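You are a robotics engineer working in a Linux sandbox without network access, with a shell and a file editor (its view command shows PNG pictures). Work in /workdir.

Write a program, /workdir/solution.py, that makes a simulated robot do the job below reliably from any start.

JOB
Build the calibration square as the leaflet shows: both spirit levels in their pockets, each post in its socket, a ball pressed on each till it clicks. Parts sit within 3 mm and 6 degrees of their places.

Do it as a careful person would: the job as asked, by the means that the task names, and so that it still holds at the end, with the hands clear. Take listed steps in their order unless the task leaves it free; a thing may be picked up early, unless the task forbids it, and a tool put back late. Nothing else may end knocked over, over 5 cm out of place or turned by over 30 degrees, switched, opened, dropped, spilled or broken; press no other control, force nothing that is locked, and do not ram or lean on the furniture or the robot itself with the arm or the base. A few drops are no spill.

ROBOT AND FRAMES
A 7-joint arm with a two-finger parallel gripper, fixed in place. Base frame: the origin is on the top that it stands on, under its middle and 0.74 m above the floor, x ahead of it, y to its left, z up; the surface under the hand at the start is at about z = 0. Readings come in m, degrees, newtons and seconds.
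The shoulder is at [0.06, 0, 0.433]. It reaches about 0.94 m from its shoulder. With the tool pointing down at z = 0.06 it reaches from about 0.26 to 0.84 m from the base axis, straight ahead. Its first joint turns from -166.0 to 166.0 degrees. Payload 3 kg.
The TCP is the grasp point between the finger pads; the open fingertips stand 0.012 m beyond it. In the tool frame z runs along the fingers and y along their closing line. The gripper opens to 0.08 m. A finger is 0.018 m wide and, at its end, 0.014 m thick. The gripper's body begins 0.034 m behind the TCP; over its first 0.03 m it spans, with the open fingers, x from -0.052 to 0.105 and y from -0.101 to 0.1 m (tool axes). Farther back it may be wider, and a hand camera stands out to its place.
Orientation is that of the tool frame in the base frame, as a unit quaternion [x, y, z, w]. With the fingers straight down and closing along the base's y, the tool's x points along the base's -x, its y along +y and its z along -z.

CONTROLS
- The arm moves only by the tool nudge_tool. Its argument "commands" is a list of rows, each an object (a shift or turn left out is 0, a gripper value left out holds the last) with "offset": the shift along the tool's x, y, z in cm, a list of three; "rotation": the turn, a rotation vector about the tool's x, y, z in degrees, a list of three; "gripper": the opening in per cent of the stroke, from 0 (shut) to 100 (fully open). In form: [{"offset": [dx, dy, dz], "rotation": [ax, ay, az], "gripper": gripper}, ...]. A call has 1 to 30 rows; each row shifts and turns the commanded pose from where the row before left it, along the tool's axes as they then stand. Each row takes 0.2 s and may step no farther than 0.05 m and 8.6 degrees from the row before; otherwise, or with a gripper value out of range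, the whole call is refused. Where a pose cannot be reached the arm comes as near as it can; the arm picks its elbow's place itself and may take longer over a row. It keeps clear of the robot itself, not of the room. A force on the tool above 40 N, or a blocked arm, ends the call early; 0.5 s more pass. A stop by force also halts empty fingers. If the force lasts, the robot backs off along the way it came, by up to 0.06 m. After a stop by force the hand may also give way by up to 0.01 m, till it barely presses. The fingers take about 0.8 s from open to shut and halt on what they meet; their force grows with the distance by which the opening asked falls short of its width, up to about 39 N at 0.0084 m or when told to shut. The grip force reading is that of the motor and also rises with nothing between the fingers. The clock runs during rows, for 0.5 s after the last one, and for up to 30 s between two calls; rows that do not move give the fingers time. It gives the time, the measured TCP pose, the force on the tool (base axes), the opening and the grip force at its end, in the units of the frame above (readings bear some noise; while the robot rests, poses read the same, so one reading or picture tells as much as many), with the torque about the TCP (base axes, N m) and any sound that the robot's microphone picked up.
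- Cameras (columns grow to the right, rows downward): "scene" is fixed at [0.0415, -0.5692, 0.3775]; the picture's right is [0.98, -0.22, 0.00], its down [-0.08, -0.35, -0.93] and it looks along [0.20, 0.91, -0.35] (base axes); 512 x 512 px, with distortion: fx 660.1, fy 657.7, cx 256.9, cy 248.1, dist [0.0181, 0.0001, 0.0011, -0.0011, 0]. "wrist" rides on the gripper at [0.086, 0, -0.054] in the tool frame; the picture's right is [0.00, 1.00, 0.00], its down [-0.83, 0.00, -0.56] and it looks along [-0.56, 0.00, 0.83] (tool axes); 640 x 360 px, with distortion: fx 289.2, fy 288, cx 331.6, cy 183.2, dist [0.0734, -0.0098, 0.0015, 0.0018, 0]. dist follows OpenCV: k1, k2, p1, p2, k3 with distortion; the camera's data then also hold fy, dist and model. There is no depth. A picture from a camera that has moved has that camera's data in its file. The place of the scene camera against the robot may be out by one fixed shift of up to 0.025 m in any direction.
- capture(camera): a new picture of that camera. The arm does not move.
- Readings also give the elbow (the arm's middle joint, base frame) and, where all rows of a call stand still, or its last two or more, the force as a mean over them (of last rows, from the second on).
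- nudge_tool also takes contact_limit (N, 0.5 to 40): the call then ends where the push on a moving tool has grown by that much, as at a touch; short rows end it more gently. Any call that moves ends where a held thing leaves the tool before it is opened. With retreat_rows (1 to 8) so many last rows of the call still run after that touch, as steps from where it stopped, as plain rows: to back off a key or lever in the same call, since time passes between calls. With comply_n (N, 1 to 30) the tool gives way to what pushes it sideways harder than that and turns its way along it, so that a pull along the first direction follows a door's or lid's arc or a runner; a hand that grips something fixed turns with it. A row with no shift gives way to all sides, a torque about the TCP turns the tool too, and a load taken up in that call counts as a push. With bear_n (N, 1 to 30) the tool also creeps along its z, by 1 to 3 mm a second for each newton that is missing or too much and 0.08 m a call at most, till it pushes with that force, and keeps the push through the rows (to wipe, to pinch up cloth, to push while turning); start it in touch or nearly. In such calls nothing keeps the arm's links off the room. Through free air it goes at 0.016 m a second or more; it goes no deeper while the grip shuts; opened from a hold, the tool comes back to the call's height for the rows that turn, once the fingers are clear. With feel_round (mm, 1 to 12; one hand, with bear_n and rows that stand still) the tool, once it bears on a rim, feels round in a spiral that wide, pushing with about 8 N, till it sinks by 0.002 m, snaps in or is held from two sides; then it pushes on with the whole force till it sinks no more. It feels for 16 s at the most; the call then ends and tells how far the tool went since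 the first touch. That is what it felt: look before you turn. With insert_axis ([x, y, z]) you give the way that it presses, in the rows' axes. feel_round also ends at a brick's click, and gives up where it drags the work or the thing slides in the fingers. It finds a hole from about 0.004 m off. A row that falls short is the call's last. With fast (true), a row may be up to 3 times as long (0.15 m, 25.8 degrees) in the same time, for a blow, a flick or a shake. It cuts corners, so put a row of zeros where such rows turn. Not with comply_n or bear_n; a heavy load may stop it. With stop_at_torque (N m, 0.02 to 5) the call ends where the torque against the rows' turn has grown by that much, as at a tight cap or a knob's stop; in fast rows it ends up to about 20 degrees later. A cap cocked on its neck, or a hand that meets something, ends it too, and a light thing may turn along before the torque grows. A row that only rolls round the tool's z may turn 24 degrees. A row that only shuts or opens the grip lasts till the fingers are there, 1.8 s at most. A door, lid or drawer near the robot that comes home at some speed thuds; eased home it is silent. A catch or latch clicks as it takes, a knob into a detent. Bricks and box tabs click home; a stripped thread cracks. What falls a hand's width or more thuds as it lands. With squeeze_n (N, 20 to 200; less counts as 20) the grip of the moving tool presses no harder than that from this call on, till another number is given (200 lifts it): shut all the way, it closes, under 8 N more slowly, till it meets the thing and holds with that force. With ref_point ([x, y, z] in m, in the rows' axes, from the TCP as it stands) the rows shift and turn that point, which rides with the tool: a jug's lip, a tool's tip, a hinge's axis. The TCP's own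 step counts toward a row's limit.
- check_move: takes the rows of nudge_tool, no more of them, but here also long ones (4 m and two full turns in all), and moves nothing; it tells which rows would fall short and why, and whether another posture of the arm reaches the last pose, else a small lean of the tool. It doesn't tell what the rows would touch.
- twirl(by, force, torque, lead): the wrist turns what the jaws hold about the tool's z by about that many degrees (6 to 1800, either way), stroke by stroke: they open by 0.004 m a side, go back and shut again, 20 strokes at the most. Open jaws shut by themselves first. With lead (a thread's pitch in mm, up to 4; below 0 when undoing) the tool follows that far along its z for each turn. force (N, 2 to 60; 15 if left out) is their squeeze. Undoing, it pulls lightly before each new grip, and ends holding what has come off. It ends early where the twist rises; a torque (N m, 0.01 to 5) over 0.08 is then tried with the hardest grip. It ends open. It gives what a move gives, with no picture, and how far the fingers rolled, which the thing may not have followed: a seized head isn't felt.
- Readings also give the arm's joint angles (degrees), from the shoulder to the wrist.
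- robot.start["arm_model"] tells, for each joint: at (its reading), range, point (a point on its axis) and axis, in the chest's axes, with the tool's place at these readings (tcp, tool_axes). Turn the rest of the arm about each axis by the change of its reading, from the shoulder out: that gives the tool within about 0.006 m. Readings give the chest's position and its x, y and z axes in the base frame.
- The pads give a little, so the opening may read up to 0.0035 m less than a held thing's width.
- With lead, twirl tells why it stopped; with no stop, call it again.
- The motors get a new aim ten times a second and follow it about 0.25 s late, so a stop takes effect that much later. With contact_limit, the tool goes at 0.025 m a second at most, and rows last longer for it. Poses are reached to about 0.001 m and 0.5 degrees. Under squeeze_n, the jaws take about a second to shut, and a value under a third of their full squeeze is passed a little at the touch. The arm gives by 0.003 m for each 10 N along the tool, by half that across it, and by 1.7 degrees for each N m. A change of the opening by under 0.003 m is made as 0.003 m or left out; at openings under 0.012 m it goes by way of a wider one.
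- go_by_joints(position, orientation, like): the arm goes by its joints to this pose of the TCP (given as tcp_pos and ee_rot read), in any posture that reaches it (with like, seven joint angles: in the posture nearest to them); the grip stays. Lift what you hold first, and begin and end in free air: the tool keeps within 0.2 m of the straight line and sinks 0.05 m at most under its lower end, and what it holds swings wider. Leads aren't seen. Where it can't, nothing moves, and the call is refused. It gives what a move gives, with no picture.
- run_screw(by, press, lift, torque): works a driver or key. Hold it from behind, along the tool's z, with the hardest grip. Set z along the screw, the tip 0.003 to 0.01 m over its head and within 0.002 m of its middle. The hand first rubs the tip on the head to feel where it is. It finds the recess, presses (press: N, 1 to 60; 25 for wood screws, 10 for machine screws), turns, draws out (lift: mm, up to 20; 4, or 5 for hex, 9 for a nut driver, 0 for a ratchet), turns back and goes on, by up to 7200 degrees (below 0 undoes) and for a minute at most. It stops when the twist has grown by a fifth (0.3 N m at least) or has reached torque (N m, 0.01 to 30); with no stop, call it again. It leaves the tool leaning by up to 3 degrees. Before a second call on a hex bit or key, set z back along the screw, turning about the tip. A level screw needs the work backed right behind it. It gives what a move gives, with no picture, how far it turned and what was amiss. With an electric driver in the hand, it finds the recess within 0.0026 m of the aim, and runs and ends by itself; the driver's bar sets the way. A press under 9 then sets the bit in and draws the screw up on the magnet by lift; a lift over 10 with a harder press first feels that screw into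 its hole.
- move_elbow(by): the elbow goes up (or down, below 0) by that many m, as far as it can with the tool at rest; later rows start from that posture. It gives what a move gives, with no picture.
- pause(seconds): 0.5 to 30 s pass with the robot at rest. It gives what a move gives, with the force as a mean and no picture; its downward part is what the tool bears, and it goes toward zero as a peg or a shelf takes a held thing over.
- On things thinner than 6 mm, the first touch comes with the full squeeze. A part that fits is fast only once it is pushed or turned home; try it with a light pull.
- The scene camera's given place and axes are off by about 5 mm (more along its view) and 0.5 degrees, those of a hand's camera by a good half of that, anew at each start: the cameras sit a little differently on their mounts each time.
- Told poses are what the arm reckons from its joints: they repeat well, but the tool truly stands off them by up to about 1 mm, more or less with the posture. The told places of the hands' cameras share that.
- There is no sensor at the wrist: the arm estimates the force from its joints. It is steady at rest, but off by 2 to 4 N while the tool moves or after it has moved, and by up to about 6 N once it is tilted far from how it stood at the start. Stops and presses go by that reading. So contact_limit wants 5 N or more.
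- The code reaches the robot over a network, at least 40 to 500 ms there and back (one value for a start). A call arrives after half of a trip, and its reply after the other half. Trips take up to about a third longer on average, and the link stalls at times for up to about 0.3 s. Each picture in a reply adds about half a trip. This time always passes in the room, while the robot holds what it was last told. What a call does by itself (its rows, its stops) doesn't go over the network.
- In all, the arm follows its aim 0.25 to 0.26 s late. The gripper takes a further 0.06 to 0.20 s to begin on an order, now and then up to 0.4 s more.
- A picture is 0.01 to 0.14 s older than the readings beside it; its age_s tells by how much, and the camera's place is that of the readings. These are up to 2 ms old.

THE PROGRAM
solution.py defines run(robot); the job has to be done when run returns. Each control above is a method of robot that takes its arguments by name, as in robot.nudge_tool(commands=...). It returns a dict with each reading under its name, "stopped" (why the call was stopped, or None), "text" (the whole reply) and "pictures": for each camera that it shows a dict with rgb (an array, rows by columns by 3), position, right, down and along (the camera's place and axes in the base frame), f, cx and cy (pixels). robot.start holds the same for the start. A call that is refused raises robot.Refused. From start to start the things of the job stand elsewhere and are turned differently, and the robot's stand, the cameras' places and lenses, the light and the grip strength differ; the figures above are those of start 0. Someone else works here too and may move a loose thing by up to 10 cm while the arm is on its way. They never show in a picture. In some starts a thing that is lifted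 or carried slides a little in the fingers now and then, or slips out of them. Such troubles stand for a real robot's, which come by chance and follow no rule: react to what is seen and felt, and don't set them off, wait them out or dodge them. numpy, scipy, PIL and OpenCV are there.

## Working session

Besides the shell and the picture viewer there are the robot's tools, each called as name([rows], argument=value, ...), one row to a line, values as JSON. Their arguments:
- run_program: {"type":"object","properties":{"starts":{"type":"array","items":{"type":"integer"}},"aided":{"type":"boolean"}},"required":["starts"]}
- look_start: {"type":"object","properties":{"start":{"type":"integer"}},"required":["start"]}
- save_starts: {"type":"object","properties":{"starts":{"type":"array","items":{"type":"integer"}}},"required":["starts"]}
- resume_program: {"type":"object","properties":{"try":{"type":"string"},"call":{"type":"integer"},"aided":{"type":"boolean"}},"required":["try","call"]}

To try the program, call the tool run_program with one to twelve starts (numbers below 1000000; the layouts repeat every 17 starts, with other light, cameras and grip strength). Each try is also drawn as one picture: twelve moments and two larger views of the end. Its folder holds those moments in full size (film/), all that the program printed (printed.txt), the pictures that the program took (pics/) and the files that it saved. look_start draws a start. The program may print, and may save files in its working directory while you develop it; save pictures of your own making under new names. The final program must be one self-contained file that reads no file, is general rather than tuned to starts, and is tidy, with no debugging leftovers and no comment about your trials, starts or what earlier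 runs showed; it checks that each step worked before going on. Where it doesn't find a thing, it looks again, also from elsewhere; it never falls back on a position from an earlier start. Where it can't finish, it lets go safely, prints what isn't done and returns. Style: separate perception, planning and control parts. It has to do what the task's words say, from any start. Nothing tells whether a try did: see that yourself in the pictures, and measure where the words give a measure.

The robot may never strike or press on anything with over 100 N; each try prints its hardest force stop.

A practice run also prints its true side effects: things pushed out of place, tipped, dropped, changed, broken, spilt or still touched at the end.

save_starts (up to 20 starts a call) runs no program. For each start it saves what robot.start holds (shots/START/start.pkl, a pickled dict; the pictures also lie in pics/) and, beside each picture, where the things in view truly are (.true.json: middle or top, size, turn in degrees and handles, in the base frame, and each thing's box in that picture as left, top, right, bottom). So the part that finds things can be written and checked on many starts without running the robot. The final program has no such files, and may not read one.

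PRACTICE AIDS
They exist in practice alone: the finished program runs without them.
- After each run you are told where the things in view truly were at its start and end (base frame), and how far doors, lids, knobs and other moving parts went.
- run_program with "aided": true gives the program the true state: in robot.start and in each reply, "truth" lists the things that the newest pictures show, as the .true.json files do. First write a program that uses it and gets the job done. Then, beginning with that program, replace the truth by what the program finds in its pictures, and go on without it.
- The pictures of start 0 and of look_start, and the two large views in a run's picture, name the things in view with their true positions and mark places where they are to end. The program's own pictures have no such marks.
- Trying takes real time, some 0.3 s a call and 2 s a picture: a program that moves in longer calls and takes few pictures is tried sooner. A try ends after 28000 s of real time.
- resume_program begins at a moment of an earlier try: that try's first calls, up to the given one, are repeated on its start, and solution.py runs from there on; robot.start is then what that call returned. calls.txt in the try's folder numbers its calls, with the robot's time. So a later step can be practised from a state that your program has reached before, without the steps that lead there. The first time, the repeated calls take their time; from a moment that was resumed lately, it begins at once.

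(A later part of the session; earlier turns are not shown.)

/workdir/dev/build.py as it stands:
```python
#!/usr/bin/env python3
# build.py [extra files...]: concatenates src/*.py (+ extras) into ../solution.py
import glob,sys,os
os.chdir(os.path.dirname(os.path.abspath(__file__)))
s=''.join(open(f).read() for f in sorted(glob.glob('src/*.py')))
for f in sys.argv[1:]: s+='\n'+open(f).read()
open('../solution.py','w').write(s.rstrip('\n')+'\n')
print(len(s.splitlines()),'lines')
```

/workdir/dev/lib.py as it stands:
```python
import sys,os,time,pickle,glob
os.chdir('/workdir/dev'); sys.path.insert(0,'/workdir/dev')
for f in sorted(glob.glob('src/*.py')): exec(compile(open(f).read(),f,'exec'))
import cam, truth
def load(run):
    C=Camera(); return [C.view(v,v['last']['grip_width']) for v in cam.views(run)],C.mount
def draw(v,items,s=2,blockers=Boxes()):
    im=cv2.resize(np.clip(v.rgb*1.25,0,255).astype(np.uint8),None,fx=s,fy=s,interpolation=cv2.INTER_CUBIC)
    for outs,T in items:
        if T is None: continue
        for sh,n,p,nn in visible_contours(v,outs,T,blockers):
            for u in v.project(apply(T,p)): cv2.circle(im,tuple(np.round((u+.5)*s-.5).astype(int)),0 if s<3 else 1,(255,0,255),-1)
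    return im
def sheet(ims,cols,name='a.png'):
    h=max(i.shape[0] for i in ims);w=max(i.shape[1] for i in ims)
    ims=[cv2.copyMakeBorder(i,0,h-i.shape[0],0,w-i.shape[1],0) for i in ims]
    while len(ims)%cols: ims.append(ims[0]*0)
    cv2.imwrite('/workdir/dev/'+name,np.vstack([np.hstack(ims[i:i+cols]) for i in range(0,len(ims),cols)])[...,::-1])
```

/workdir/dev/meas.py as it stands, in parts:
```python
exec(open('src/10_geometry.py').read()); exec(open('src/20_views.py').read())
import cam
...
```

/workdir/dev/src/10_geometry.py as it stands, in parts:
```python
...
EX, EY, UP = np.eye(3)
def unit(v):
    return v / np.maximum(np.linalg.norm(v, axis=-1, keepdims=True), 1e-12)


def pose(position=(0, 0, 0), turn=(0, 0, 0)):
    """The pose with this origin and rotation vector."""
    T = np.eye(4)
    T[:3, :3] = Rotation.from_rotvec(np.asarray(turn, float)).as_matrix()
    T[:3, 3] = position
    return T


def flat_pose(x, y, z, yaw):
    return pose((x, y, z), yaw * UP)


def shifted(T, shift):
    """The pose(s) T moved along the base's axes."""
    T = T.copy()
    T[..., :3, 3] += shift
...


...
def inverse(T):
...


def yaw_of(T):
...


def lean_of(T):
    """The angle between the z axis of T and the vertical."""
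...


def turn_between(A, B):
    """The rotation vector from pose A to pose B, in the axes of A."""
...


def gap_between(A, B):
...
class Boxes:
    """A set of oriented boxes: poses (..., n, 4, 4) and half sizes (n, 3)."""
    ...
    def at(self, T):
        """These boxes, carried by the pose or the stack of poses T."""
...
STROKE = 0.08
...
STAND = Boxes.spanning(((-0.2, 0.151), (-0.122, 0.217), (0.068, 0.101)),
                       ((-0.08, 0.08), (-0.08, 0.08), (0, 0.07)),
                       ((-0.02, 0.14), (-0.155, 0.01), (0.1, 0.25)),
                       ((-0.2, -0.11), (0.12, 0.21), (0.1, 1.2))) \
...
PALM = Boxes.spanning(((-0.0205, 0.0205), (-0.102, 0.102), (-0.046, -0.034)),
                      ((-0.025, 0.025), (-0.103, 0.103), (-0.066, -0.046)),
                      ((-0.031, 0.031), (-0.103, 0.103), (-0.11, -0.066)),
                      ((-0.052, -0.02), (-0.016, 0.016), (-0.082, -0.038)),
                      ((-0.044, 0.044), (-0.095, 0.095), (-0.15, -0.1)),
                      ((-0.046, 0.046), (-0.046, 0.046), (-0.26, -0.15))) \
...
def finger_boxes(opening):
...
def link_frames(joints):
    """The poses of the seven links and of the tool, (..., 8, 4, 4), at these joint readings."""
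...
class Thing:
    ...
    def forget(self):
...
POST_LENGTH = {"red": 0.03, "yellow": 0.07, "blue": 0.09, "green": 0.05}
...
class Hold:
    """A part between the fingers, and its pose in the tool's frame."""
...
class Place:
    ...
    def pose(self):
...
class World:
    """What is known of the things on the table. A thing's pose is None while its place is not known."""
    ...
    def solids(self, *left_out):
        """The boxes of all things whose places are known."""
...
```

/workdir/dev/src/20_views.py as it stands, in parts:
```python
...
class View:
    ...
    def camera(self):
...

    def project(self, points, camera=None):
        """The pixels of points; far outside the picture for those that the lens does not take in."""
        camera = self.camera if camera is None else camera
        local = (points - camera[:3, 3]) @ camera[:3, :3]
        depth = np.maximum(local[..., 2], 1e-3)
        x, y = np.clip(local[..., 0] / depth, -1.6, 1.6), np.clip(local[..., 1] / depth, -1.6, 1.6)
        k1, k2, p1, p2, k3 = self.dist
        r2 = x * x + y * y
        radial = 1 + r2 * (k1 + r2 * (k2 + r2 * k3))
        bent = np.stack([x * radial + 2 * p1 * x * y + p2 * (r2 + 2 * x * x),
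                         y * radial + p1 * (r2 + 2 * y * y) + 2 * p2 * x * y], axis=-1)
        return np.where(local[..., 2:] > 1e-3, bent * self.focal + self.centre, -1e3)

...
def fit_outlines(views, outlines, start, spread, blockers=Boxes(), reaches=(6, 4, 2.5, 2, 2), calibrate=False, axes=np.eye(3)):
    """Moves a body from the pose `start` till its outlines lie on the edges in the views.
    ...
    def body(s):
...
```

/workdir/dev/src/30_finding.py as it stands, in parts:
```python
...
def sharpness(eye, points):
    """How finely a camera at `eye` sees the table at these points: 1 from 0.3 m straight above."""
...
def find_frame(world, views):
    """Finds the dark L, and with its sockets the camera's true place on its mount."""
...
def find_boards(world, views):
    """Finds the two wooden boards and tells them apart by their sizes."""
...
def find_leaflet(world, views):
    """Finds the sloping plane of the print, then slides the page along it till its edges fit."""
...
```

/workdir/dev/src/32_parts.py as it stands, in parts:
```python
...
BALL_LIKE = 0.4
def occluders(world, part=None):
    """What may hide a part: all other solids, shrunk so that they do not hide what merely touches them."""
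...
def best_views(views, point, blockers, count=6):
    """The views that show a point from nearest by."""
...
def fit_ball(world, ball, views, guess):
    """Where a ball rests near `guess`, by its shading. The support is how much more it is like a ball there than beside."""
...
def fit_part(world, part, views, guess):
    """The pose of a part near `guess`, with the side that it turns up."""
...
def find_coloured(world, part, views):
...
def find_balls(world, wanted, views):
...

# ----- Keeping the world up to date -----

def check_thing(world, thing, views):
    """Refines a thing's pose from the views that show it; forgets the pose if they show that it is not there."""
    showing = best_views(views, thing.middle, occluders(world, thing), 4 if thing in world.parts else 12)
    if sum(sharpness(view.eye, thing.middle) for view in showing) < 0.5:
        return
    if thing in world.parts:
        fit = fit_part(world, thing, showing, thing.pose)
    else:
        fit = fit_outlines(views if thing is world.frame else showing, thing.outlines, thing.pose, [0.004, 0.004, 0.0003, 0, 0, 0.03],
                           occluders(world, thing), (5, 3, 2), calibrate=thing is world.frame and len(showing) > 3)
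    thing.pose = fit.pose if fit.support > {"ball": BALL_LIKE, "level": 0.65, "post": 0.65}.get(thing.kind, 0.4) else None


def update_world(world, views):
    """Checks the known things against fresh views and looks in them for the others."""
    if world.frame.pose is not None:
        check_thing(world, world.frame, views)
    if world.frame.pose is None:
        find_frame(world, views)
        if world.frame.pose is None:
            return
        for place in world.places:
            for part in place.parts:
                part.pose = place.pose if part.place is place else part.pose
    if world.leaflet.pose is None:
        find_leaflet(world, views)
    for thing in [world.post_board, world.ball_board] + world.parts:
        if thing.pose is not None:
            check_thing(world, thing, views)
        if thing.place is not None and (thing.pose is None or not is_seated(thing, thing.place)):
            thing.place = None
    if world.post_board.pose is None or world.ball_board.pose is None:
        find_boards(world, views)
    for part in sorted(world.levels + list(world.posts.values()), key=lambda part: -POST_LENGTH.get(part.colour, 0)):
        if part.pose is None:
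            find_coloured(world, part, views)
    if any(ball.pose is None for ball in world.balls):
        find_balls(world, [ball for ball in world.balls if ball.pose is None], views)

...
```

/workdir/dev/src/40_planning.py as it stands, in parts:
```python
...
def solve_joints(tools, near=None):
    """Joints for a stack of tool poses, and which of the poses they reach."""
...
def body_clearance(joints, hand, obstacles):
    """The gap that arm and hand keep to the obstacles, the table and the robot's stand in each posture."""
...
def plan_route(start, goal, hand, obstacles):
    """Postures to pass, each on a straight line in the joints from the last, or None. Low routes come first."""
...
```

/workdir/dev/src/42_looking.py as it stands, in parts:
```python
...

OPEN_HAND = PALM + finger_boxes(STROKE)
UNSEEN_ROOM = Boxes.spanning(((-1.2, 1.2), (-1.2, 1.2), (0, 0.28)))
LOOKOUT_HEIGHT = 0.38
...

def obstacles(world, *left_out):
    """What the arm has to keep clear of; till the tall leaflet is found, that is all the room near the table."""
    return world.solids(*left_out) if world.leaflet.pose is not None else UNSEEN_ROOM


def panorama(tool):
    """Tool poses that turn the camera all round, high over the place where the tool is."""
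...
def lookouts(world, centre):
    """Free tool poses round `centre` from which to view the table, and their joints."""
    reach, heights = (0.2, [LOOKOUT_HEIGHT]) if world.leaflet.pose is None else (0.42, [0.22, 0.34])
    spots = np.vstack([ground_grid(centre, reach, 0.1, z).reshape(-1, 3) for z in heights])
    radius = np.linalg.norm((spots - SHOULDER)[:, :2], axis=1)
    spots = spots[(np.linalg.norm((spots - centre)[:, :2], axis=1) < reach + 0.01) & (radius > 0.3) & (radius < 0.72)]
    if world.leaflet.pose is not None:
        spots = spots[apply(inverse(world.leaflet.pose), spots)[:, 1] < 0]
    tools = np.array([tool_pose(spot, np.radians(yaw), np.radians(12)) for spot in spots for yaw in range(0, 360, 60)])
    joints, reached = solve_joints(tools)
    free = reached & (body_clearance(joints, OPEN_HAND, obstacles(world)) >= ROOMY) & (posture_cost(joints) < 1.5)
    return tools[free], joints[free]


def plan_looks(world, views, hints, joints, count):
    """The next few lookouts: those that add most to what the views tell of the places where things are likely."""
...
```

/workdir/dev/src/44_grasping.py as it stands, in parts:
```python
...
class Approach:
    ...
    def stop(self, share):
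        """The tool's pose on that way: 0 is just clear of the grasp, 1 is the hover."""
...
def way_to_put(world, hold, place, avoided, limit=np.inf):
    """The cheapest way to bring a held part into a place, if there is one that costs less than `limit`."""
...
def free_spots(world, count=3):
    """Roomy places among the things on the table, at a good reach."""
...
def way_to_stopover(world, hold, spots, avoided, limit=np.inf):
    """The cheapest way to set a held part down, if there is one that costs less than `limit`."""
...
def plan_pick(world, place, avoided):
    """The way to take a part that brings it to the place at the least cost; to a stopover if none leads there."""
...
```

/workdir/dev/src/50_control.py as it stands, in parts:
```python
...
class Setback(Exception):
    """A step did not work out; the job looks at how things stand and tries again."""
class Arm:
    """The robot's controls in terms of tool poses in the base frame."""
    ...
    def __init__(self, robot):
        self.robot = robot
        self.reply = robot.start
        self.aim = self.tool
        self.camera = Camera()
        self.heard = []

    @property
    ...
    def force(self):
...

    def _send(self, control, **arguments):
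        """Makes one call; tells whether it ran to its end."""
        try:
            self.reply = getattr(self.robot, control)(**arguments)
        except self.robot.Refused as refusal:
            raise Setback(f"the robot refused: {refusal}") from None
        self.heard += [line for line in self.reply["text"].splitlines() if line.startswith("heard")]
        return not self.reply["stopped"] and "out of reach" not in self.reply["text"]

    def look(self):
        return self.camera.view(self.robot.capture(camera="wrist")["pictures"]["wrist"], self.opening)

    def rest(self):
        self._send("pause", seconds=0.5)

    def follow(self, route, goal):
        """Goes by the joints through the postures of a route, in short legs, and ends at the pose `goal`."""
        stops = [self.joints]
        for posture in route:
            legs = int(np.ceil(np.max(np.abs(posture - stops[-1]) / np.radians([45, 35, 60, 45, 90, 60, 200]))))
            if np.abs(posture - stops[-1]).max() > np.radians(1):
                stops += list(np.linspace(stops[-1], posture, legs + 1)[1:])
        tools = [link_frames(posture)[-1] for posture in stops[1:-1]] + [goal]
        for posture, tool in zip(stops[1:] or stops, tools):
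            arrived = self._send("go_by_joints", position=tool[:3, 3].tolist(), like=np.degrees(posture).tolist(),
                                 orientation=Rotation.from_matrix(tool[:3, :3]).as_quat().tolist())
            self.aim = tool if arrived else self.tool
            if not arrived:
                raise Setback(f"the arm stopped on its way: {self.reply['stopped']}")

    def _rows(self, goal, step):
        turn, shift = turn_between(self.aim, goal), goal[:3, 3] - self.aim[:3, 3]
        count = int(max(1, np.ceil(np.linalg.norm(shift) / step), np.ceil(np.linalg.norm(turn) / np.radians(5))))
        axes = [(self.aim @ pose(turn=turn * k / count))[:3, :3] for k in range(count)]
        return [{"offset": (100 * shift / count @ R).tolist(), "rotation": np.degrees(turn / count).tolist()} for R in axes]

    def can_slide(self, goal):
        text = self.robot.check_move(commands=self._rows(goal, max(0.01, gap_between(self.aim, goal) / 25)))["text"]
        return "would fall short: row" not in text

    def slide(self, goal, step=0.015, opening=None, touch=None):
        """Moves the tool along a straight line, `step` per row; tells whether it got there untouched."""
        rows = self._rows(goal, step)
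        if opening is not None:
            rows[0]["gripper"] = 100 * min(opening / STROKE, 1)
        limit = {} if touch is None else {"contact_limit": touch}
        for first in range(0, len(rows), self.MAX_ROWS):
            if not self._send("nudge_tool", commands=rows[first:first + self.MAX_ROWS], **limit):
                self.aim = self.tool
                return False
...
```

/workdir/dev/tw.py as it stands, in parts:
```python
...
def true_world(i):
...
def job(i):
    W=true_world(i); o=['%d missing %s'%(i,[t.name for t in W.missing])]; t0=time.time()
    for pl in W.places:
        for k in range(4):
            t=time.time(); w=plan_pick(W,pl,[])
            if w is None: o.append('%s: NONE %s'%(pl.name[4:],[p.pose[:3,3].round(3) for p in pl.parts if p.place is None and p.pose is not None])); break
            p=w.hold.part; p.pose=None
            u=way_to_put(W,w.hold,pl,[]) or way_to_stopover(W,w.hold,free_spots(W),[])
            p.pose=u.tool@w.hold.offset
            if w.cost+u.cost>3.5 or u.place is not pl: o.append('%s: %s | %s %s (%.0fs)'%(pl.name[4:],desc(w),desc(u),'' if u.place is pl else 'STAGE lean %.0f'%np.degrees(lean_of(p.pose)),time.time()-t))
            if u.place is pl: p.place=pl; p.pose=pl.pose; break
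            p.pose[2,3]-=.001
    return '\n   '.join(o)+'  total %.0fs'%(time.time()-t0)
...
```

View /workdir/dev/a.png

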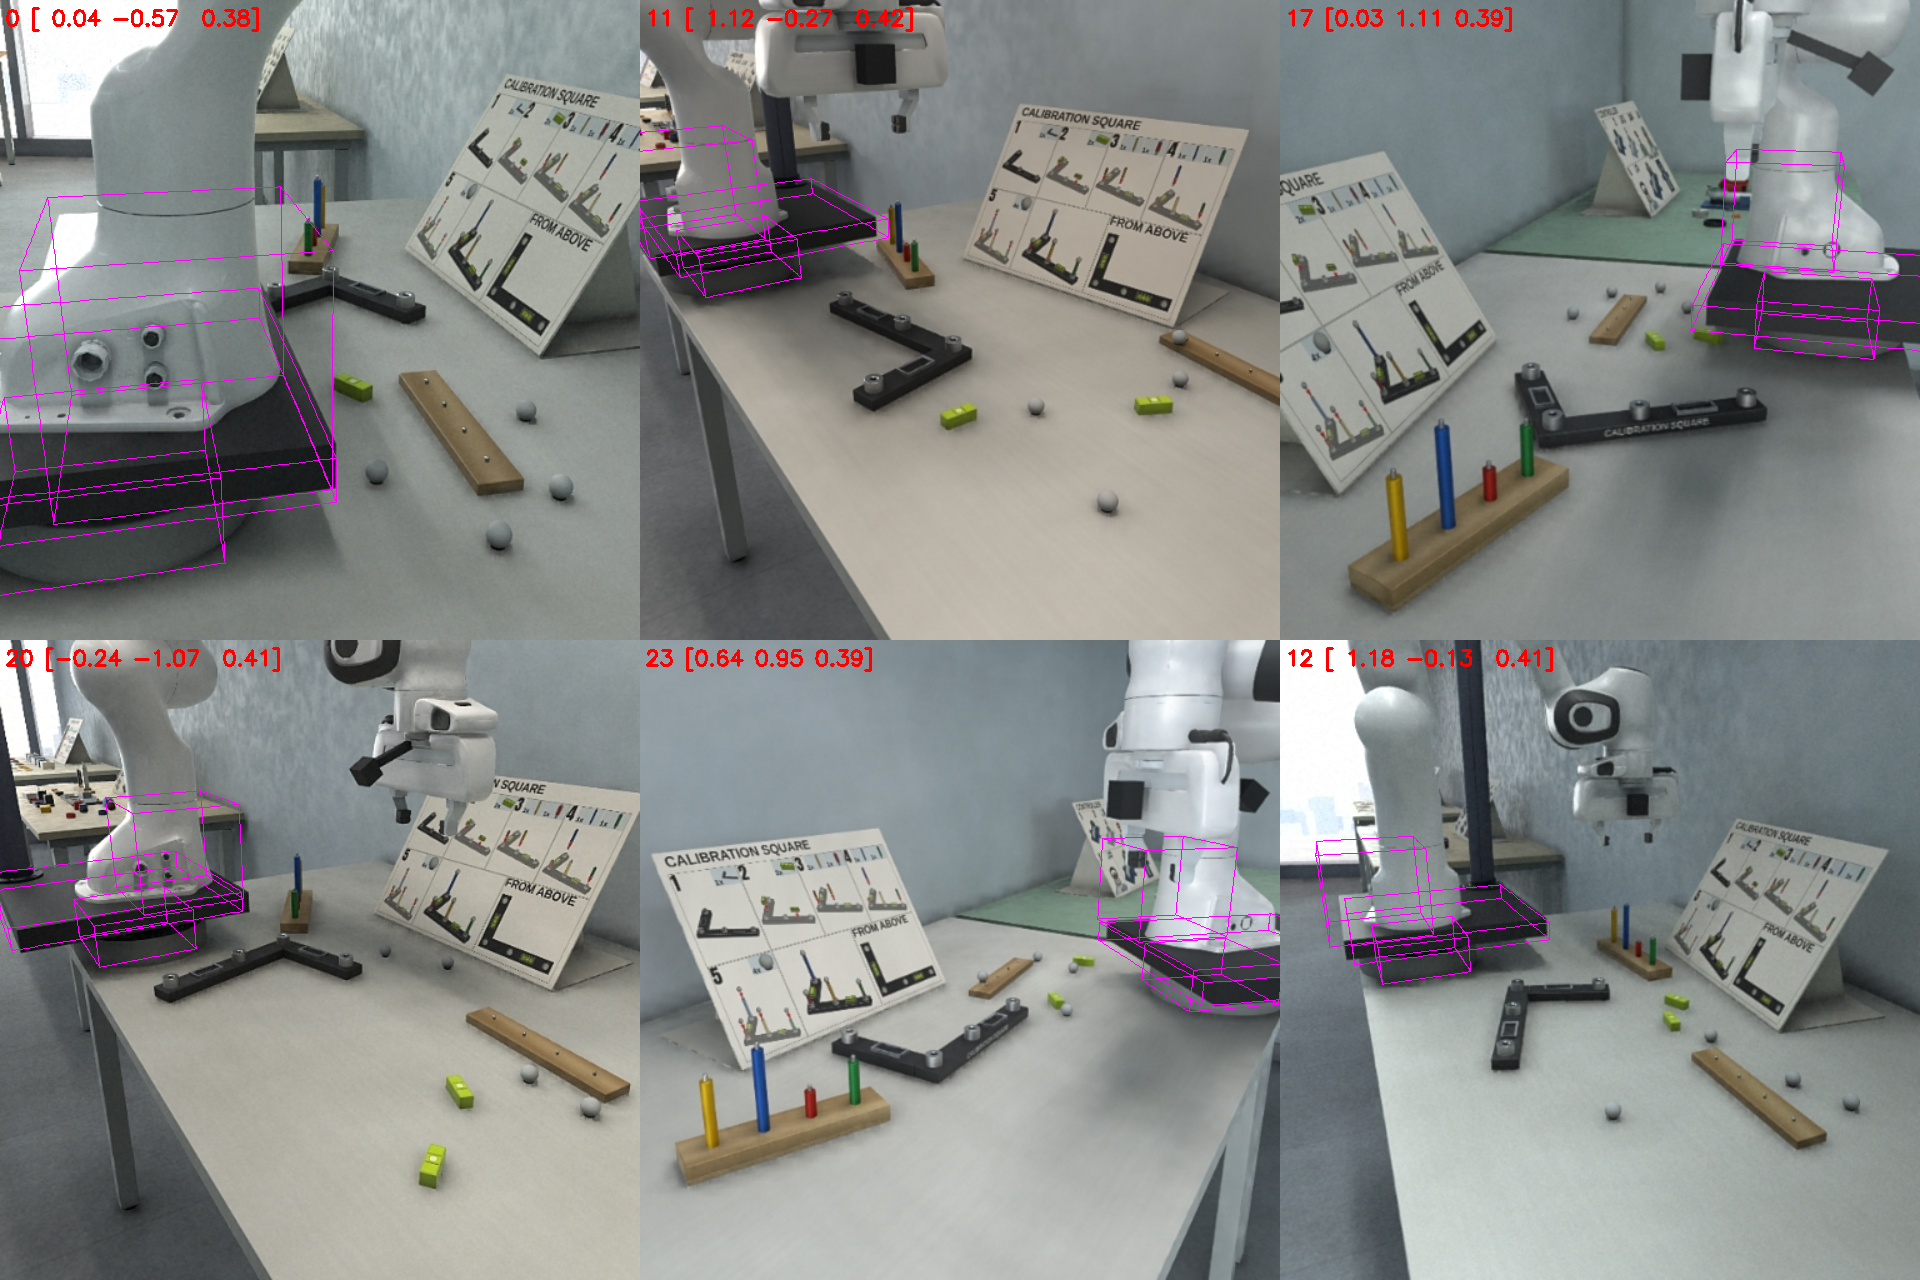

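```bash
cd /workdir/dev; python - <<'E'
p='/workdir/dev/src/10_geometry.py'; s=open(p).read()
s=s.replace("((-0.02, 0.14), (-0.155, 0.01), (0.1, 0.25))","((-0.1, 0.08), (-0.097, 0.097), (0.1, 0.22))")
s=s.replace("((-0.08, 0.08), (-0.08, 0.08), (0, 0.07))","((-0.1, 0.1), (-0.1, 0.1), (0, 0.07))")
open(p,'w').write(s)
p='/workdir/dev/tw.py'; s=open(p).read()
s=s.replace("    for pl in W.places:\n","    for pl in W.places:\n        if pl.holder in W.parts and pl.holder.place is None: continue\n")
open(p,'w').write(s)
E
OMP_NUM_THREADS=1 python tw.py 0 3 8 15
cat > t8.py <<'E'
from tw import *
# relation of things to the frame in each layout
for i in range(17):
    W=true_world(i); F=W.leaflet.pose
    if F is None: continue
    o='%2d '%i
    for t in W.things[:4]:
        if t.pose is not None and t is not W.leaflet:
            T=inverse(F)@t.pose; o+='%s(%.2f %.2f %4.0f) '%(t.name[:4],T[0,3],T[1,3],np.degrees(yaw_of(T)))
    T=inverse(F); o+='robot(%.2f %.2f %4.0f) '%(T[0,3],T[1,3],np.degrees(yaw_of(T)))
    o+=' '.join('(%.2f %.2f)'%tuple((inverse(F)@p.pose)[:2,3]) for p in W.levels+W.balls if p.pose is not None)
    print(o)
E
python t8.py
```

```text
0 missing ['leaflet', 'ball board']
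   level in the long arm: c2.0 t25 o48 r24 | c1.7 t25 o47 r24  (2s)
   level in the short arm: c7.1 t30 o35 r29 | c2.2 t30 o22 r30  (1s)  total 6s
3 missing ['post board']
   level in the long arm: c3.7 t47 o48 r47 | c3.0 t47 o47 r47  (6s)
   red post: c5.5 t36 o20 r36 | c1.1 t36 o19 r36  (1s)  total 12s
8 missing []
   level in the short arm: c2.0 t25 o23 r24 | c1.7 t25 o22 r24  (1s)
   yellow post: c2.6 t36 o20 r36 | c1.1 t36 o19 r36  (1s)  total 6s
15 missing []
   level in the short arm: c2.4 t36 o23 r36 | c4.6 t36 o22 r36  (3s)
   red post: c2.8 t15 o20 r15 | c0.7 t15 o19 r30  (1s)  total 8s
 1 fram(-0.05 -0.21 -107) post(-0.13 -0.10   -1) robot(-0.44 -0.41   -3) (0.20 -0.07) (-0.05 -0.15) (0.18 -0.31) (0.12 -0.12) (0.37 -0.28) (0.34 -0.15)
 2 fram(-0.21 -0.13  -79) post(-0.38 -0.03  -31) ball(0.17 -0.12    4) robot(-0.46 -0.46    4) (0.20 -0.25) (0.04 -0.24) (0.06 -0.05) (0.07 -0.31) (0.16 -0.30) (0.28 -0.23)
 3 fram(-0.13 -0.24  -75) ball(0.31 -0.15   -2) robot(-0.31 -0.42   88) (0.33 -0.29) (0.40 -0.39) (0.06 -0.06) (0.42 -0.20) (0.35 -0.20) (-0.03 -0.11)
 4 fram(0.23 -0.33   87) ball(0.43 -0.02   12) robot(0.59 0.17 -168) (0.51 -0.16) (0.62 -0.16) (0.37 -0.09) (0.53 -0.12) (0.37 -0.17) (0.37 -0.22)
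 5 fram(-0.09 -0.11  -81) ball(0.24 -0.06    6) robot(0.53 -0.38 -179) (0.28 -0.27) (0.29 -0.16) (0.39 -0.01) (0.16 -0.01) (0.34 -0.15) (0.42 -0.11)
 7 fram(-0.01 -0.37   98) post(-0.32 -0.23   17) ball(0.24 -0.15    1) robot(0.48 -0.44  136) (0.40 -0.16) (0.07 -0.24) (0.12 -0.32) (0.11 -0.20) (0.11 -0.06) (0.21 -0.11)
 8 fram(0.13 -0.35  104) post(-0.21 -0.27  -19) ball(0.32 -0.14    3) robot(-0.44 -0.08    3) (0.40 -0.38) (0.34 -0.30) (0.27 -0.14) (0.26 -0.10) (0.39 -0.20) (0.40 -0.31)
10 fram(0.02 -0.39   85) post(-0.28 -0.28   -8) ball(0.31 -0.18   -3) robot(0.55 -0.19  177) (0.31 -0.38) (0.27 -0.10) (0.20 -0.27) (0.34 -0.25) (0.15 -0.13) (0.18 -0.18)
11 fram(0.04 -0.29 -178) post(-0.26 -0.10  -27) ball(0.32 -0.06  -15) robot(-0.46 -0.33  -13) (0.15 -0.38) (0.29 -0.21) (0.29 -0.14) (0.20 -0.31) (0.24 -0.06) (0.34 -0.39)
12 fram(-0.03 -0.34  -14) post(-0.15 -0.10    9) ball(0.35 -0.13    6) robot(-0.28 -0.49    6) (0.14 -0.14) (0.07 -0.10) (0.34 -0.06) (0.20 -0.11) (0.34 -0.30) (0.40 -0.03)
14 fram(0.01 -0.23   11) post(-0.18 -0.11   -8) ball(0.37 -0.11    3) robot(-0.28 -0.44    3) (0.29 0.04) (0.44 0.05) (0.39 -0.28) (0.45 -0.18) (0.32 0.03) (0.39 -0.06)
15 fram(0.02 -0.32   26) post(-0.19 -0.17   41) ball(0.36 -0.06   10) robot(-0.19 -0.47  100) (0.37 -0.30) (0.54 -0.23) (0.41 -0.14) (0.22 -0.03) (0.53 -0.06) (0.28 -0.15)
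16 fram(-0.07 -0.22 -118) post(-0.22 -0.05   -9) ball(0.22 -0.22  -14) robot(-0.50 -0.34   -7) (0.32 -0.43) (0.13 -0.42) (0.19 -0.09) (-0.04 -0.07) (0.37 -0.13) (0.27 -0.22)
```

```bash
cd /workdir/dev; python - <<'E'
p='src/20_views.py'; s=open(p).read()
s=s.replace('''    def project(self, points, camera=None):''','''    def past(self, hold):
        """This view, with a held part counted among what hides the table."""
        view = copy(self)
        view.fingers = self.fingers + (hold.body.at(self.tool) if hold else Boxes())
        return view

    def project(self, points, camera=None):''')
open(p,'w').write(s)

p='src/32_parts.py'; s=open(p).read()
i=s.index('# ----- Keeping the world up to date -----')
open(p,'w').write(s[:i])
open('src/34_tracking.py','w').write('''# ----- Keeping the world up to date -----

def refit(world, thing, views):
    """A known thing's fit to the views near its pose, or None if they show too little of it."""
    blockers = occluders(world, thing)
    showing = best_views(views, thing.middle, blockers, 4 if thing in world.parts else 12)
    if sum(sharpness(view.eye, thing.middle) for view in showing) < 0.5:
        return None
    if thing in world.parts:
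        return fit_part(world, thing, showing, thing.pose)
    return fit_outlines(views if thing is world.frame else showing, thing.outlines, flat_pose(*thing.pose[:2, 3], 0, yaw_of(thing.pose)),
                        [0.004, 0.004, 0.0003, 0, 0, 0.03], blockers, (5, 3, 2), calibrate=thing is world.frame and len(showing) > 3)


def check_thing(world, thing, views):
    """Refines a thing's pose from the views that show it; forgets the pose if they show that it is not there."""
    fit = refit(world, thing, views)
    if fit is None:
        return
    if fit.support > {"ball": BALL_LIKE, "level": 0.65, "post": 0.65}.get(thing.kind, 0.4):
        thing.pose = fit.pose
    else:
        thing.forget()


def update_world(world, views):
    """Checks the known things against fresh views and looks in them for the others."""
    if world.frame.pose is not None:
        check_thing(world, world.frame, views)
    if world.frame.pose is None:
        find_frame(world, views)
        if world.frame.pose is None:
            return
        for place in world.places:
            for part in place.parts:
                part.pose = place.pose if part.place is place else part.pose
    if world.leaflet.pose is None:
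        find_leaflet(world, views)
    for thing in [world.post_board, world.ball_board] + world.parts:
        if thing.pose is not None:
            check_thing(world, thing, views)
        if thing.place is not None and not is_seated(thing, thing.place):
            thing.place = None
    if world.post_board.pose is None or world.ball_board.pose is None:
        find_boards(world, views)
    for part in sorted(world.levels + list(world.posts.values()), key=lambda part: -POST_LENGTH.get(part.colour, 0)):
        if part in world.missing:
            find_coloured(world, part, views)
    lost_balls = [ball for ball in world.balls if ball in world.missing]
    if lost_balls:
        find_balls(world, lost_balls, views)


def is_seated(part, place):
    """Whether a part lies at its place as closely as the pictures can tell."""
    if place.holder.pose is None:
        return False
    axis = 0 if part.kind == "level" else 2
    askew = np.arccos(min(1.0, abs(part.pose[:3, axis] @ place.pose[:3, axis])))
    return gap_between(part.pose, place.pose) < 0.003 and max(askew, lean_of(part.pose)) < np.radians(6)


def gone_from_view(world, view):
    """The things that this view plainly does not show where they were."""
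    fits = [(thing, refit(world, thing, [view])) for thing in world.things if thing.pose is not None and thing is not world.leaflet]
    return [thing for thing, fit in fits if fit is not None and fit.support < 0.2 and fit.seen > 0.5]


def track(world, thing, views):
    """A finer fit of the thing that the hand is nearing, to the views from its way. It keeps its spin about its own axis."""
    start, blockers = thing.pose, occluders(world, thing)
    if thing.kind == "ball":
        rough = fit_ball(world, thing, views[:2], start)
        fine = fit_outlines(views[1:], thing.outlines[:1], rough.pose, [0.001] * 3 + [0] * 3, blockers, (4, 2.5, 2)) if views[1:] else rough
        return rough._replace(pose=fine.pose)
    flat = thing not in world.parts or (thing.kind == "level" and np.abs(start[2, 1:3]).max() > 0.999)
    turns = [0, 0, 0.05] if flat else [0.015, 0.015, 0] if lean_of(start) < np.radians(8) else [0.03, 0.03, 0.05]
    return fit_outlines(views, thing.outlines[:1] if thing in world.parts else thing.outlines, start,
                        [0.003, 0.003, 0.001] + turns, blockers, (7, 4, 2.5, 2))


def fit_hold(view, hold):
    """How a part now sits between the fingers, and the support for that. It may have slid down or turned about the closing line."""
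    part, start, axes = hold.part, view.tool @ hold.offset, view.tool[:3, :3]
    outlines = part.outlines if part.kind == "ball" else part.outlines[:1]
    fit = fit_outlines([view], outlines, start, [0.0004, 0.001, 0.0004, 0.02, 0.015, 0.02 * (part.kind == "level")], reaches=(7, 4, 2.5, 2), axes=axes)
    if fit.support < 0.5 or np.linalg.norm(((fit.pose - start)[:3, 3] @ axes)[::2]) > 0.001:
        ahead = unit(np.cross(axes[:, 1], -UP))
        slid = fit_outlines([view], outlines, start, [0.0005, 0.001, 0.004, 0.02, 0.08, 0], reaches=(16, 10, 6, 4, 2.5, 2),
                            axes=np.column_stack([ahead, axes[:, 1], np.cross(ahead, axes[:, 1])]))
        fit = slid if slid.support > fit.support - 0.05 else fit
    return fit._replace(pose=inverse(view.tool) @ fit.pose)


''')

p='src/42_looking.py'; s=open(p).read()
s=s.replace('''def obstacles(world, *left_out):
    """What the arm has to keep clear of; till the tall leaflet is found, that is all the room near the table."""
    return world.solids(*left_out) if world.leaflet.pose is not None else UNSEEN_ROOM
''','''def obstacles(world):
    """What the arm has to keep clear of; till the tall leaflet is found, that is all the room near the table."""
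    return world.solids() if world.leaflet.pose is not None else UNSEEN_ROOM


def hand_boxes(world, opening):
    return PALM + finger_boxes(opening) + (world.hold.body if world.hold else Boxes())
''')
s=s.replace("OPEN_HAND = PALM + finger_boxes(STROKE)\n","")
s=s.replace("body_clearance(joints, OPEN_HAND, obstacles(world))","body_clearance(joints, hand_boxes(world, STROKE), obstacles(world))")
open(p,'w').write(s)

p='src/50_control.py'; s=open(p).read()
i=s.index('    def look(self):')
s=s[:i]+'''    def look(self):
        """A new view. It also tells where the tool is, more finely than the readings; later moves count from there."""
        view = self.camera.view(self.robot.capture(camera="wrist")["pictures"]["wrist"], self.opening)
        self.aim = view.tool
        return view

    def follow(self, route, goal):
        """Goes by the joints through the postures of a route, in short legs, and ends at the pose `goal`."""
        stops = [self.joints]
        for posture in route:
            legs = int(np.ceil(np.max(np.abs(posture - stops[-1]) / np.radians([45, 35, 60, 45, 90, 60, 200]))))
            if np.abs(posture - stops[-1]).max() > np.radians(1):
                stops += list(np.linspace(stops[-1], posture, legs + 1)[1:])
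        tools = [link_frames(posture)[-1] for posture in stops[1:-1]] + [goal]
        for posture, tool in zip(stops[1:] or stops, tools):
            arrived = self._send("go_by_joints", position=tool[:3, 3].tolist(), like=np.degrees(posture).tolist(),
                                 orientation=Rotation.from_matrix(tool[:3, :3]).as_quat().tolist())
            self.aim = tool if arrived else self.tool
            if not arrived:
                raise Setback(f"the arm stopped on its way: {self.reply['stopped']}")

    def _rows(self, goals, step):
        rows = []
        for start, goal in zip([self.aim, *goals], goals):
            turn, shift = turn_between(start, goal), goal[:3, 3] - start[:3, 3]
            count = int(max(1, np.ceil(np.linalg.norm(shift) / step), np.ceil(np.linalg.norm(turn) / np.radians(5))))
            rows += [{"offset": (100 * shift / count @ (start @ pose(turn=turn * k / count))[:3, :3]).tolist(),
                      "rotation": np.degrees(turn / count).tolist()} for k in range(count)]
        return rows

    def can_slide(self, *goals):
        return "would fall short: row" not in self.robot.check_move(commands=self._rows(goals, 0.015)[:self.MAX_ROWS])["text"]

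    def slide(self, *goals, step=0.015, touch=None):
        """Moves the tool along straight lines, `step` per row; tells whether it got through untouched."""
        rows, limit = self._rows(goals, step), {} if touch is None else {"contact_limit": touch}
        for first in range(0, len(rows), self.MAX_ROWS):
            if not self._send("nudge_tool", commands=rows[first:first + self.MAX_ROWS], **limit):
                self.aim = self.tool
                return False
        self.aim = goals[-1]
        return True

    def grip(self, opening):
        self._send("nudge_tool", commands=[{"gripper": 100 * min(opening / STROKE, 1)}])


'''
open(p,'w').write(s)
E
cat > src/52_hand.py <<'E'
class Hand:
    """Takes parts and puts them in, steering by the wrist camera. Each step raises a Setback if it did not work."""

    NEAR = 0.25
    TOUCH, BUMP, HARDEST_PRESS = 7.0, 10.0, 34.0

    def __init__(self, arm, world):
        self.arm, self.world = arm, world
        self.way = None

    def travel(self, joints, tool):
        route = plan_route(self.arm.joints, joints, hand_boxes(self.world, self.arm.opening), obstacles(self.world))
        if route is None:
            raise Setback("there is no free route")
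        self.arm.follow(route, tool)

    def look(self):
        """A view past the held part, whose seat in the fingers is measured anew."""
        view, hold = self.arm.look(), self.world.hold
        if hold is not None:
            self.check_hold()
            fit = fit_hold(view, hold)
            hold.offset = fit.pose if fit.support > 0.3 else hold.offset
        return view.past(hold)

    def check_hold(self):
        hold = self.world.hold
        if hold is not None and self.arm.opening < hold.width / 2:
            hold.part.last_seen, self.world.hold = self.arm.tool[:3, 3], None
            raise Setback(f"the {hold.part.name} slipped out of the fingers")

    def _arrive(self, way):
        """Goes to the hover of a way, and sees there that all is still as it was."""
        self.travel(way.joints, way.stop(1))
        self.way, view = way, self.look()
        gone = gone_from_view(self.world, view)
        for thing in gone:
            thing.forget()
        if gone:
            raise Setback(f"the {gone[0].name} is no longer where it was")
        if not self.arm.can_slide(way.stop(0), way.tool):
            raise Setback("the arm cannot go down here")
        return view

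    def _lower(self, *goals):
        if not self.arm.slide(*goals, touch=self.BUMP):
            raise Setback("the hand met something on its way down")

    def _follow(self, thing, views):
        """Tracks a thing; gives the motion that carries its old pose into the new one."""
        before, fit = thing.pose, track(self.world, thing, views)
        if fit.support < 0.25:
            thing.forget()
            raise Setback(f"the {thing.name} is not where it seemed to be")
        thing.pose = fit.pose
        return fit.pose @ inverse(before)

    def _steer(self, tool):
        """Moves the end of the present way, as long as its plan still holds."""
        if gap_between(tool, self.way.tool) > 0.007 or np.linalg.norm(turn_between(tool, self.way.tool)) > np.radians(8):
            raise Setback("things lie otherwise than planned")
        self.way = replace(self.way, tool=tool)

    def take(self, way):
        arm, part = self.arm, way.hold.part
        arm.grip(way.opening)
        views = [self._arrive(way)]
        self._steer(self._follow(part, views) @ self.way.tool)
        self._lower(self.way.stop(self.NEAR))
        views.append(self.look())
        self._steer(self._follow(part, views) @ self.way.tool)
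        if not lies_as_thought(self.world, part, views):
            raise Setback(f"the {part.name} is turned otherwise than it seemed")
        self._lower(self.way.stop(0), self.way.tool)
        views.append(self.look())
        self._steer(self._follow(part, views) @ self.way.tool)
        miss = (inverse(arm.aim) @ self.way.tool)[:3, 3]
        if abs(miss[1]) > 0.0006:
            self._lower(arm.aim @ pose(miss[1] * EY))
        offset = inverse(arm.aim) @ self.way.tool @ way.hold.offset
        arm.grip(0)
        if not -0.004 < arm.opening - way.hold.width < 0.003:
            part.forget()
            raise Setback(f"the fingers did not shut on the {part.name}")
        part.pose, self.world.hold = None, Hold(part, offset)
        self.back_off()
        self.look()

    def put(self, way):
        place, hold = way.place, self.world.hold
        seat = inverse(place.pose) @ way.tool @ way.hold.offset
        views = [self._arrive(way)]
        for share in (self.NEAR, 0, None):
            if place.holder is not None:
                self._follow(place.holder, views)
            self._steer(place.pose @ seat @ inverse(hold.offset))
            if share is not None:
                self._lower(self.way.stop(share))
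                views.append(self.look())
        self._insert(hold.part, place)
        self.arm.grip(way.opening)
        hold.part.pose, self.world.hold = place.pose @ seat, None
        self.back_off()
        if hold.part in place.parts:
            hold.part.pose, hold.part.place = place.pose, place

    def _insert(self, part, place):
        """Lowers the held part till it stands; a ball is then pressed onto its pin."""
        arm, tool = self.arm, self.way.tool
        entry = shifted(tool, (place.depth + 0.003) * UP)
        arm.slide(entry, shifted(tool, -0.002 * UP if place.depth > 0.005 else 0), step=0.004, touch=self.TOUCH)
        self.check_hold()
        if arm.tool[2, 3] - tool[2, 3] > max(0.0025, 0.6 * place.depth):
            raise Setback(f"the {part.name} did not go in")
        if part.kind == "ball" and part in place.parts:
            self._press()

    def _press(self):
        """Presses straight down, a little harder each time, till it clicks. The arm gives twice as much along the tool as across."""
        arm = self.arm
        axes = arm.aim[:3, :3]
        push = -0.002 * axes @ ((0.5, 0.5, 1) * (UP @ axes))
        for _ in range(10):
            if arm.heard("snap", "click"):
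                return
            if arm.force[2] > self.HARDEST_PRESS or not arm.slide(shifted(arm.aim, push)):
                break
        if not arm.heard("snap", "click"):
            raise Setback("the ball did not click")

    def back_off(self):
        """Goes back along the present way to its hover, with the fingers open unless they hold a part."""
        way, self.way, arm = self.way, None, self.arm
        if way is not None:
            if self.world.hold is None and arm.opening < way.opening - 0.003:
                arm.grip(way.opening)
            rise = way.stop(0)[2, 3] - arm.aim[2, 3]
            arm.slide(*([shifted(arm.aim, rise * UP)] if rise > 0 else []), way.stop(1), step=0.008)
        self.check_hold()


E
cat > src/60_job.py <<'E'
# =============================================================================================
# The job
# =============================================================================================

class Job:
    """Looks the table over, fills the places in the leaflet's order, and checks the work."""

    LOOKS_A_ROUND, ROUNDS = 3, 6
    TRIES_A_PLACE = 10

    def __init__(self, robot):
        self.arm, self.world = Arm(robot), World()
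        self.hand = Hand(self.arm, self.world)
        self.avoided = []
        self.tries = dict.fromkeys(self.world.places, 0)

    def survey(self):
        """Looks all round from high up, then from wherever that tells most."""
        views, tools = [self.arm.look()], panorama(self.arm.tool)
        self.arm.slide(shifted(self.arm.aim, (tools[0] - self.arm.aim)[:3, 3]), step=0.04)
        for tool, joints, reached in zip(tools, *solve_joints(np.array(tools))):
            if reached:
                self.arm.follow([joints], tool)
                views.append(self.arm.look())
        update_world(self.world, views)
        self.search(views, [], self.world.things, least_rounds=2)

    def search(self, views, hints, wanted, least_rounds=1):
        """Looks from one new place after another till all wanted things are found."""
        world, arm = self.world, self.arm
        if world.hold is None and arm.opening < STROKE - 0.005:
            arm.grip(STROKE)
        views = views or [self.hand.look()]
        for done in range(self.ROUNDS):
            lost = [thing for thing in world.missing if thing in wanted or thing.last_seen is not None]
            if done >= least_rounds and not lost:
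                break
            where = hints + [thing.last_seen for thing in lost if thing.last_seen is not None and done < self.ROUNDS // 2]
            for lookout in plan_looks(world, views, where, arm.joints, self.LOOKS_A_ROUND):
                try:
                    self.hand.travel(lookout.joints, lookout.tool)
                    views.append(self.hand.look())
                except Setback as setback:
                    print(f"Looking round: {setback}.")
            update_world(world, views)
        for thing in world.things:
            thing.last_seen = None

    def open_places(self):
        """The places that are still to fill and whose holders stand ready, in their order."""
        return [place for place in self.world.places if not place.filled and self.tries[place] < self.TRIES_A_PLACE
                and (place.holder is self.world.frame or place.holder.place is not None)]

    def work_at(self, place):
        """Brings a part to the place, or a step nearer to it."""
        world = self.world
        if world.hold is None:
            way = plan_pick(world, place, self.avoided)
            if way is None:
                raise Setback("no part for it can be reached")
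            self.attempt(self.hand.take, way)
        way = way_to_put(world, world.hold, place, self.avoided) if world.hold.part in place.parts else None
        way = way or way_to_stopover(world, world.hold, free_spots(world), self.avoided)
        if way is None:
            raise Setback("there is nowhere to put the part")
        self.attempt(self.hand.put, way)
        if way.place is not place:
            self.search([], [way.tool[:3, 3]], [])

    def attempt(self, step, way):
        try:
            step(way)
        except Setback:
            self.avoided.append(way.tool)
            raise

    def build(self):
        while self.open_places():
            place = self.open_places()[0]
            self.tries[place] += 1
            try:
                self.work_at(place)
            except Setback as setback:
                print(f"At {place.name}: {setback}.")
                self.recover(place)

    def recover(self, place):
        spot = self.arm.tool[:3, 3]
        try:
            self.hand.back_off()
        except Setback as setback:
            print(f"Backing off: {setback}.")
        self.search([], [spot], place.parts + [place.holder])

    def inspect(self):
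        self.search([], [place.pose[:3, 3] for place in self.world.places if place.filled], [])

    def run(self):
        self.survey()
        while self.open_places():
            self.build()
            self.inspect()
        for place in self.world.places:
            if not place.filled:
                print(f"Not done: {place.name}.")


def run(robot):
    Job(robot).run()
E
python - <<'E'
p='/workdir/dev/src/50_control.py'; s=open(p).read()
s=s.replace("        self.heard = []\n","")
s=s.replace('''        self.heard += [line for line in self.reply["text"].splitlines() if line.startswith("heard")]\n''','')
s=s.replace('''    def _send(self''','''    def heard(self, *sounds):
        return any(line.startswith("heard") and sound in line for line in self.reply["text"].splitlines() for sound in sounds)

    def _send(self''')
open(p,'w').write(s)
p='/workdir/dev/src/34_tracking.py'; s=open(p).read()
s=s.replace('''def fit_hold(view, hold):''','''def lies_as_thought(world, part, views):
    """Whether these near views agree on which side a ball or a level turns up. If not, the part's pose is put right."""
    if part.kind == "post":
        return True
    seen = (collar_pose if part.kind == "ball" else bubble_pose)(world, part, views, part.pose)
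    agree = seen[:3, 2] @ part.pose[:3, 2] > np.cos(np.radians(15))
    part.pose = part.pose if agree else seen
    return agree


def fit_hold(view, hold):''')
open(p,'w').write(s)
E
cat > logwrap.py <<'E'
import pickle, time, traceback
class Logged:
    def __init__(s,r): s._r=r; s.start=r.start; s.Refused=r.Refused; s.log=[('start',{},r.start)]
    def __getattr__(s,n):
        f=getattr(s._r,n)
        def call(**k):
            try: r=f(**k)
            except s.Refused as e:
                s.log.append((n,k,{'refused':str(e)})); raise
            s.log.append((n,k,r))
            if len(s.log)>MAXCALLS: raise RuntimeError('too many calls')
            return r
        return call
MAXCALLS=900
TRACE=[]
def tr(*a): TRACE.append('%4d '%(len(LOG.log)-1)+' '.join(map(str,a)))
def mm(v): return np.round(np.asarray(v)*1e3,1)
def dg(v): return np.round(np.degrees(v),1)
def spy(owner,name,after):
    f=owner[name] if isinstance(owner,dict) else getattr(owner,name)
    def g(*a,**k):
        t=time.process_time()
        try: r=f(*a,**k)
        except Setback as e: tr(name,'SETBACK',e); raise
        o=after(r,*a,**k)
        if o: tr(name,o,'' if time.process_time()-t<2 else '(%.0fs)'%(time.process_time()-t))
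        return r
    if isinstance(owner,dict): owner[name]=g
    else: setattr(owner,name,g)
def dway(w): return 'None' if w is None else '%s c%.1f at %s yaw %d tilt %d open %d rise %d -> %s'%(w.hold.part.name,w.cost,w.tool[:3,3].round(3),dg(yaw_of(w.tool)),dg(np.arcsin(w.tool[2,0])),w.opening*1e3,dg(np.arccos(min(1,w.rise[2]/HOVER))),w.place and w.place.name)
G=globals()
spy(G,'track',lambda r,w,t,v:'%s n%d sup %.2f seen %.2f d %s turn %s'%(t.name,len(v),r.support,r.seen,mm((r.pose-t.pose)[:3,3]),dg(turn_between(t.pose,r.pose))))
spy(G,'fit_hold',lambda r,v,h:'sup %.2f seen %.2f d %s turn %s'%(r.support,r.seen,mm((r.pose-h.offset)[:3,3]),dg(h.offset[:3,:3]@turn_between(h.offset,r.pose))))
spy(G,'update_world',lambda r,w,v:'%d views missing %s'%(len(v),[t.name for t in w.missing]))
spy(G,'gone_from_view',lambda r,w,v:r and str([t.name for t in r]))
spy(G,'plan_pick',lambda r,*a:dway(r))
spy(Hand,'take',lambda r,s,w:'done width %.1f'%(s.arm.opening*1e3))
spy(Hand,'put',lambda r,s,w:'done '+dway(w))
spy(Hand,'_insert',lambda r,s,p,pl:'off %s F %s'%(mm((s.arm.tool-s.way.tool)[:3,3]),s.arm.force))
_run=run
def run(robot):
    global LOG
    L=LOG=Logged(robot); t=time.time()
    try: _run(L)
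    except Exception: print(traceback.format_exc()[-900:])
    finally:
        for n,k,r in L.log:
            for p in r.get('pictures',{}).values(): p['rgb']=cv2.imencode('.png',p['rgb'])[1]
        pickle.dump(L.log,open('log.pkl','wb')); open('trace.txt','w').write('\n'.join(TRACE)+'\n')
        print('real %.0f s cpu %.0f s calls %d'%(time.time()-t,time.process_time(),len(L.log)))
E
python build.py logwrap.py; cd ..; python -c "import solution"
```

```text
1920 lines
```

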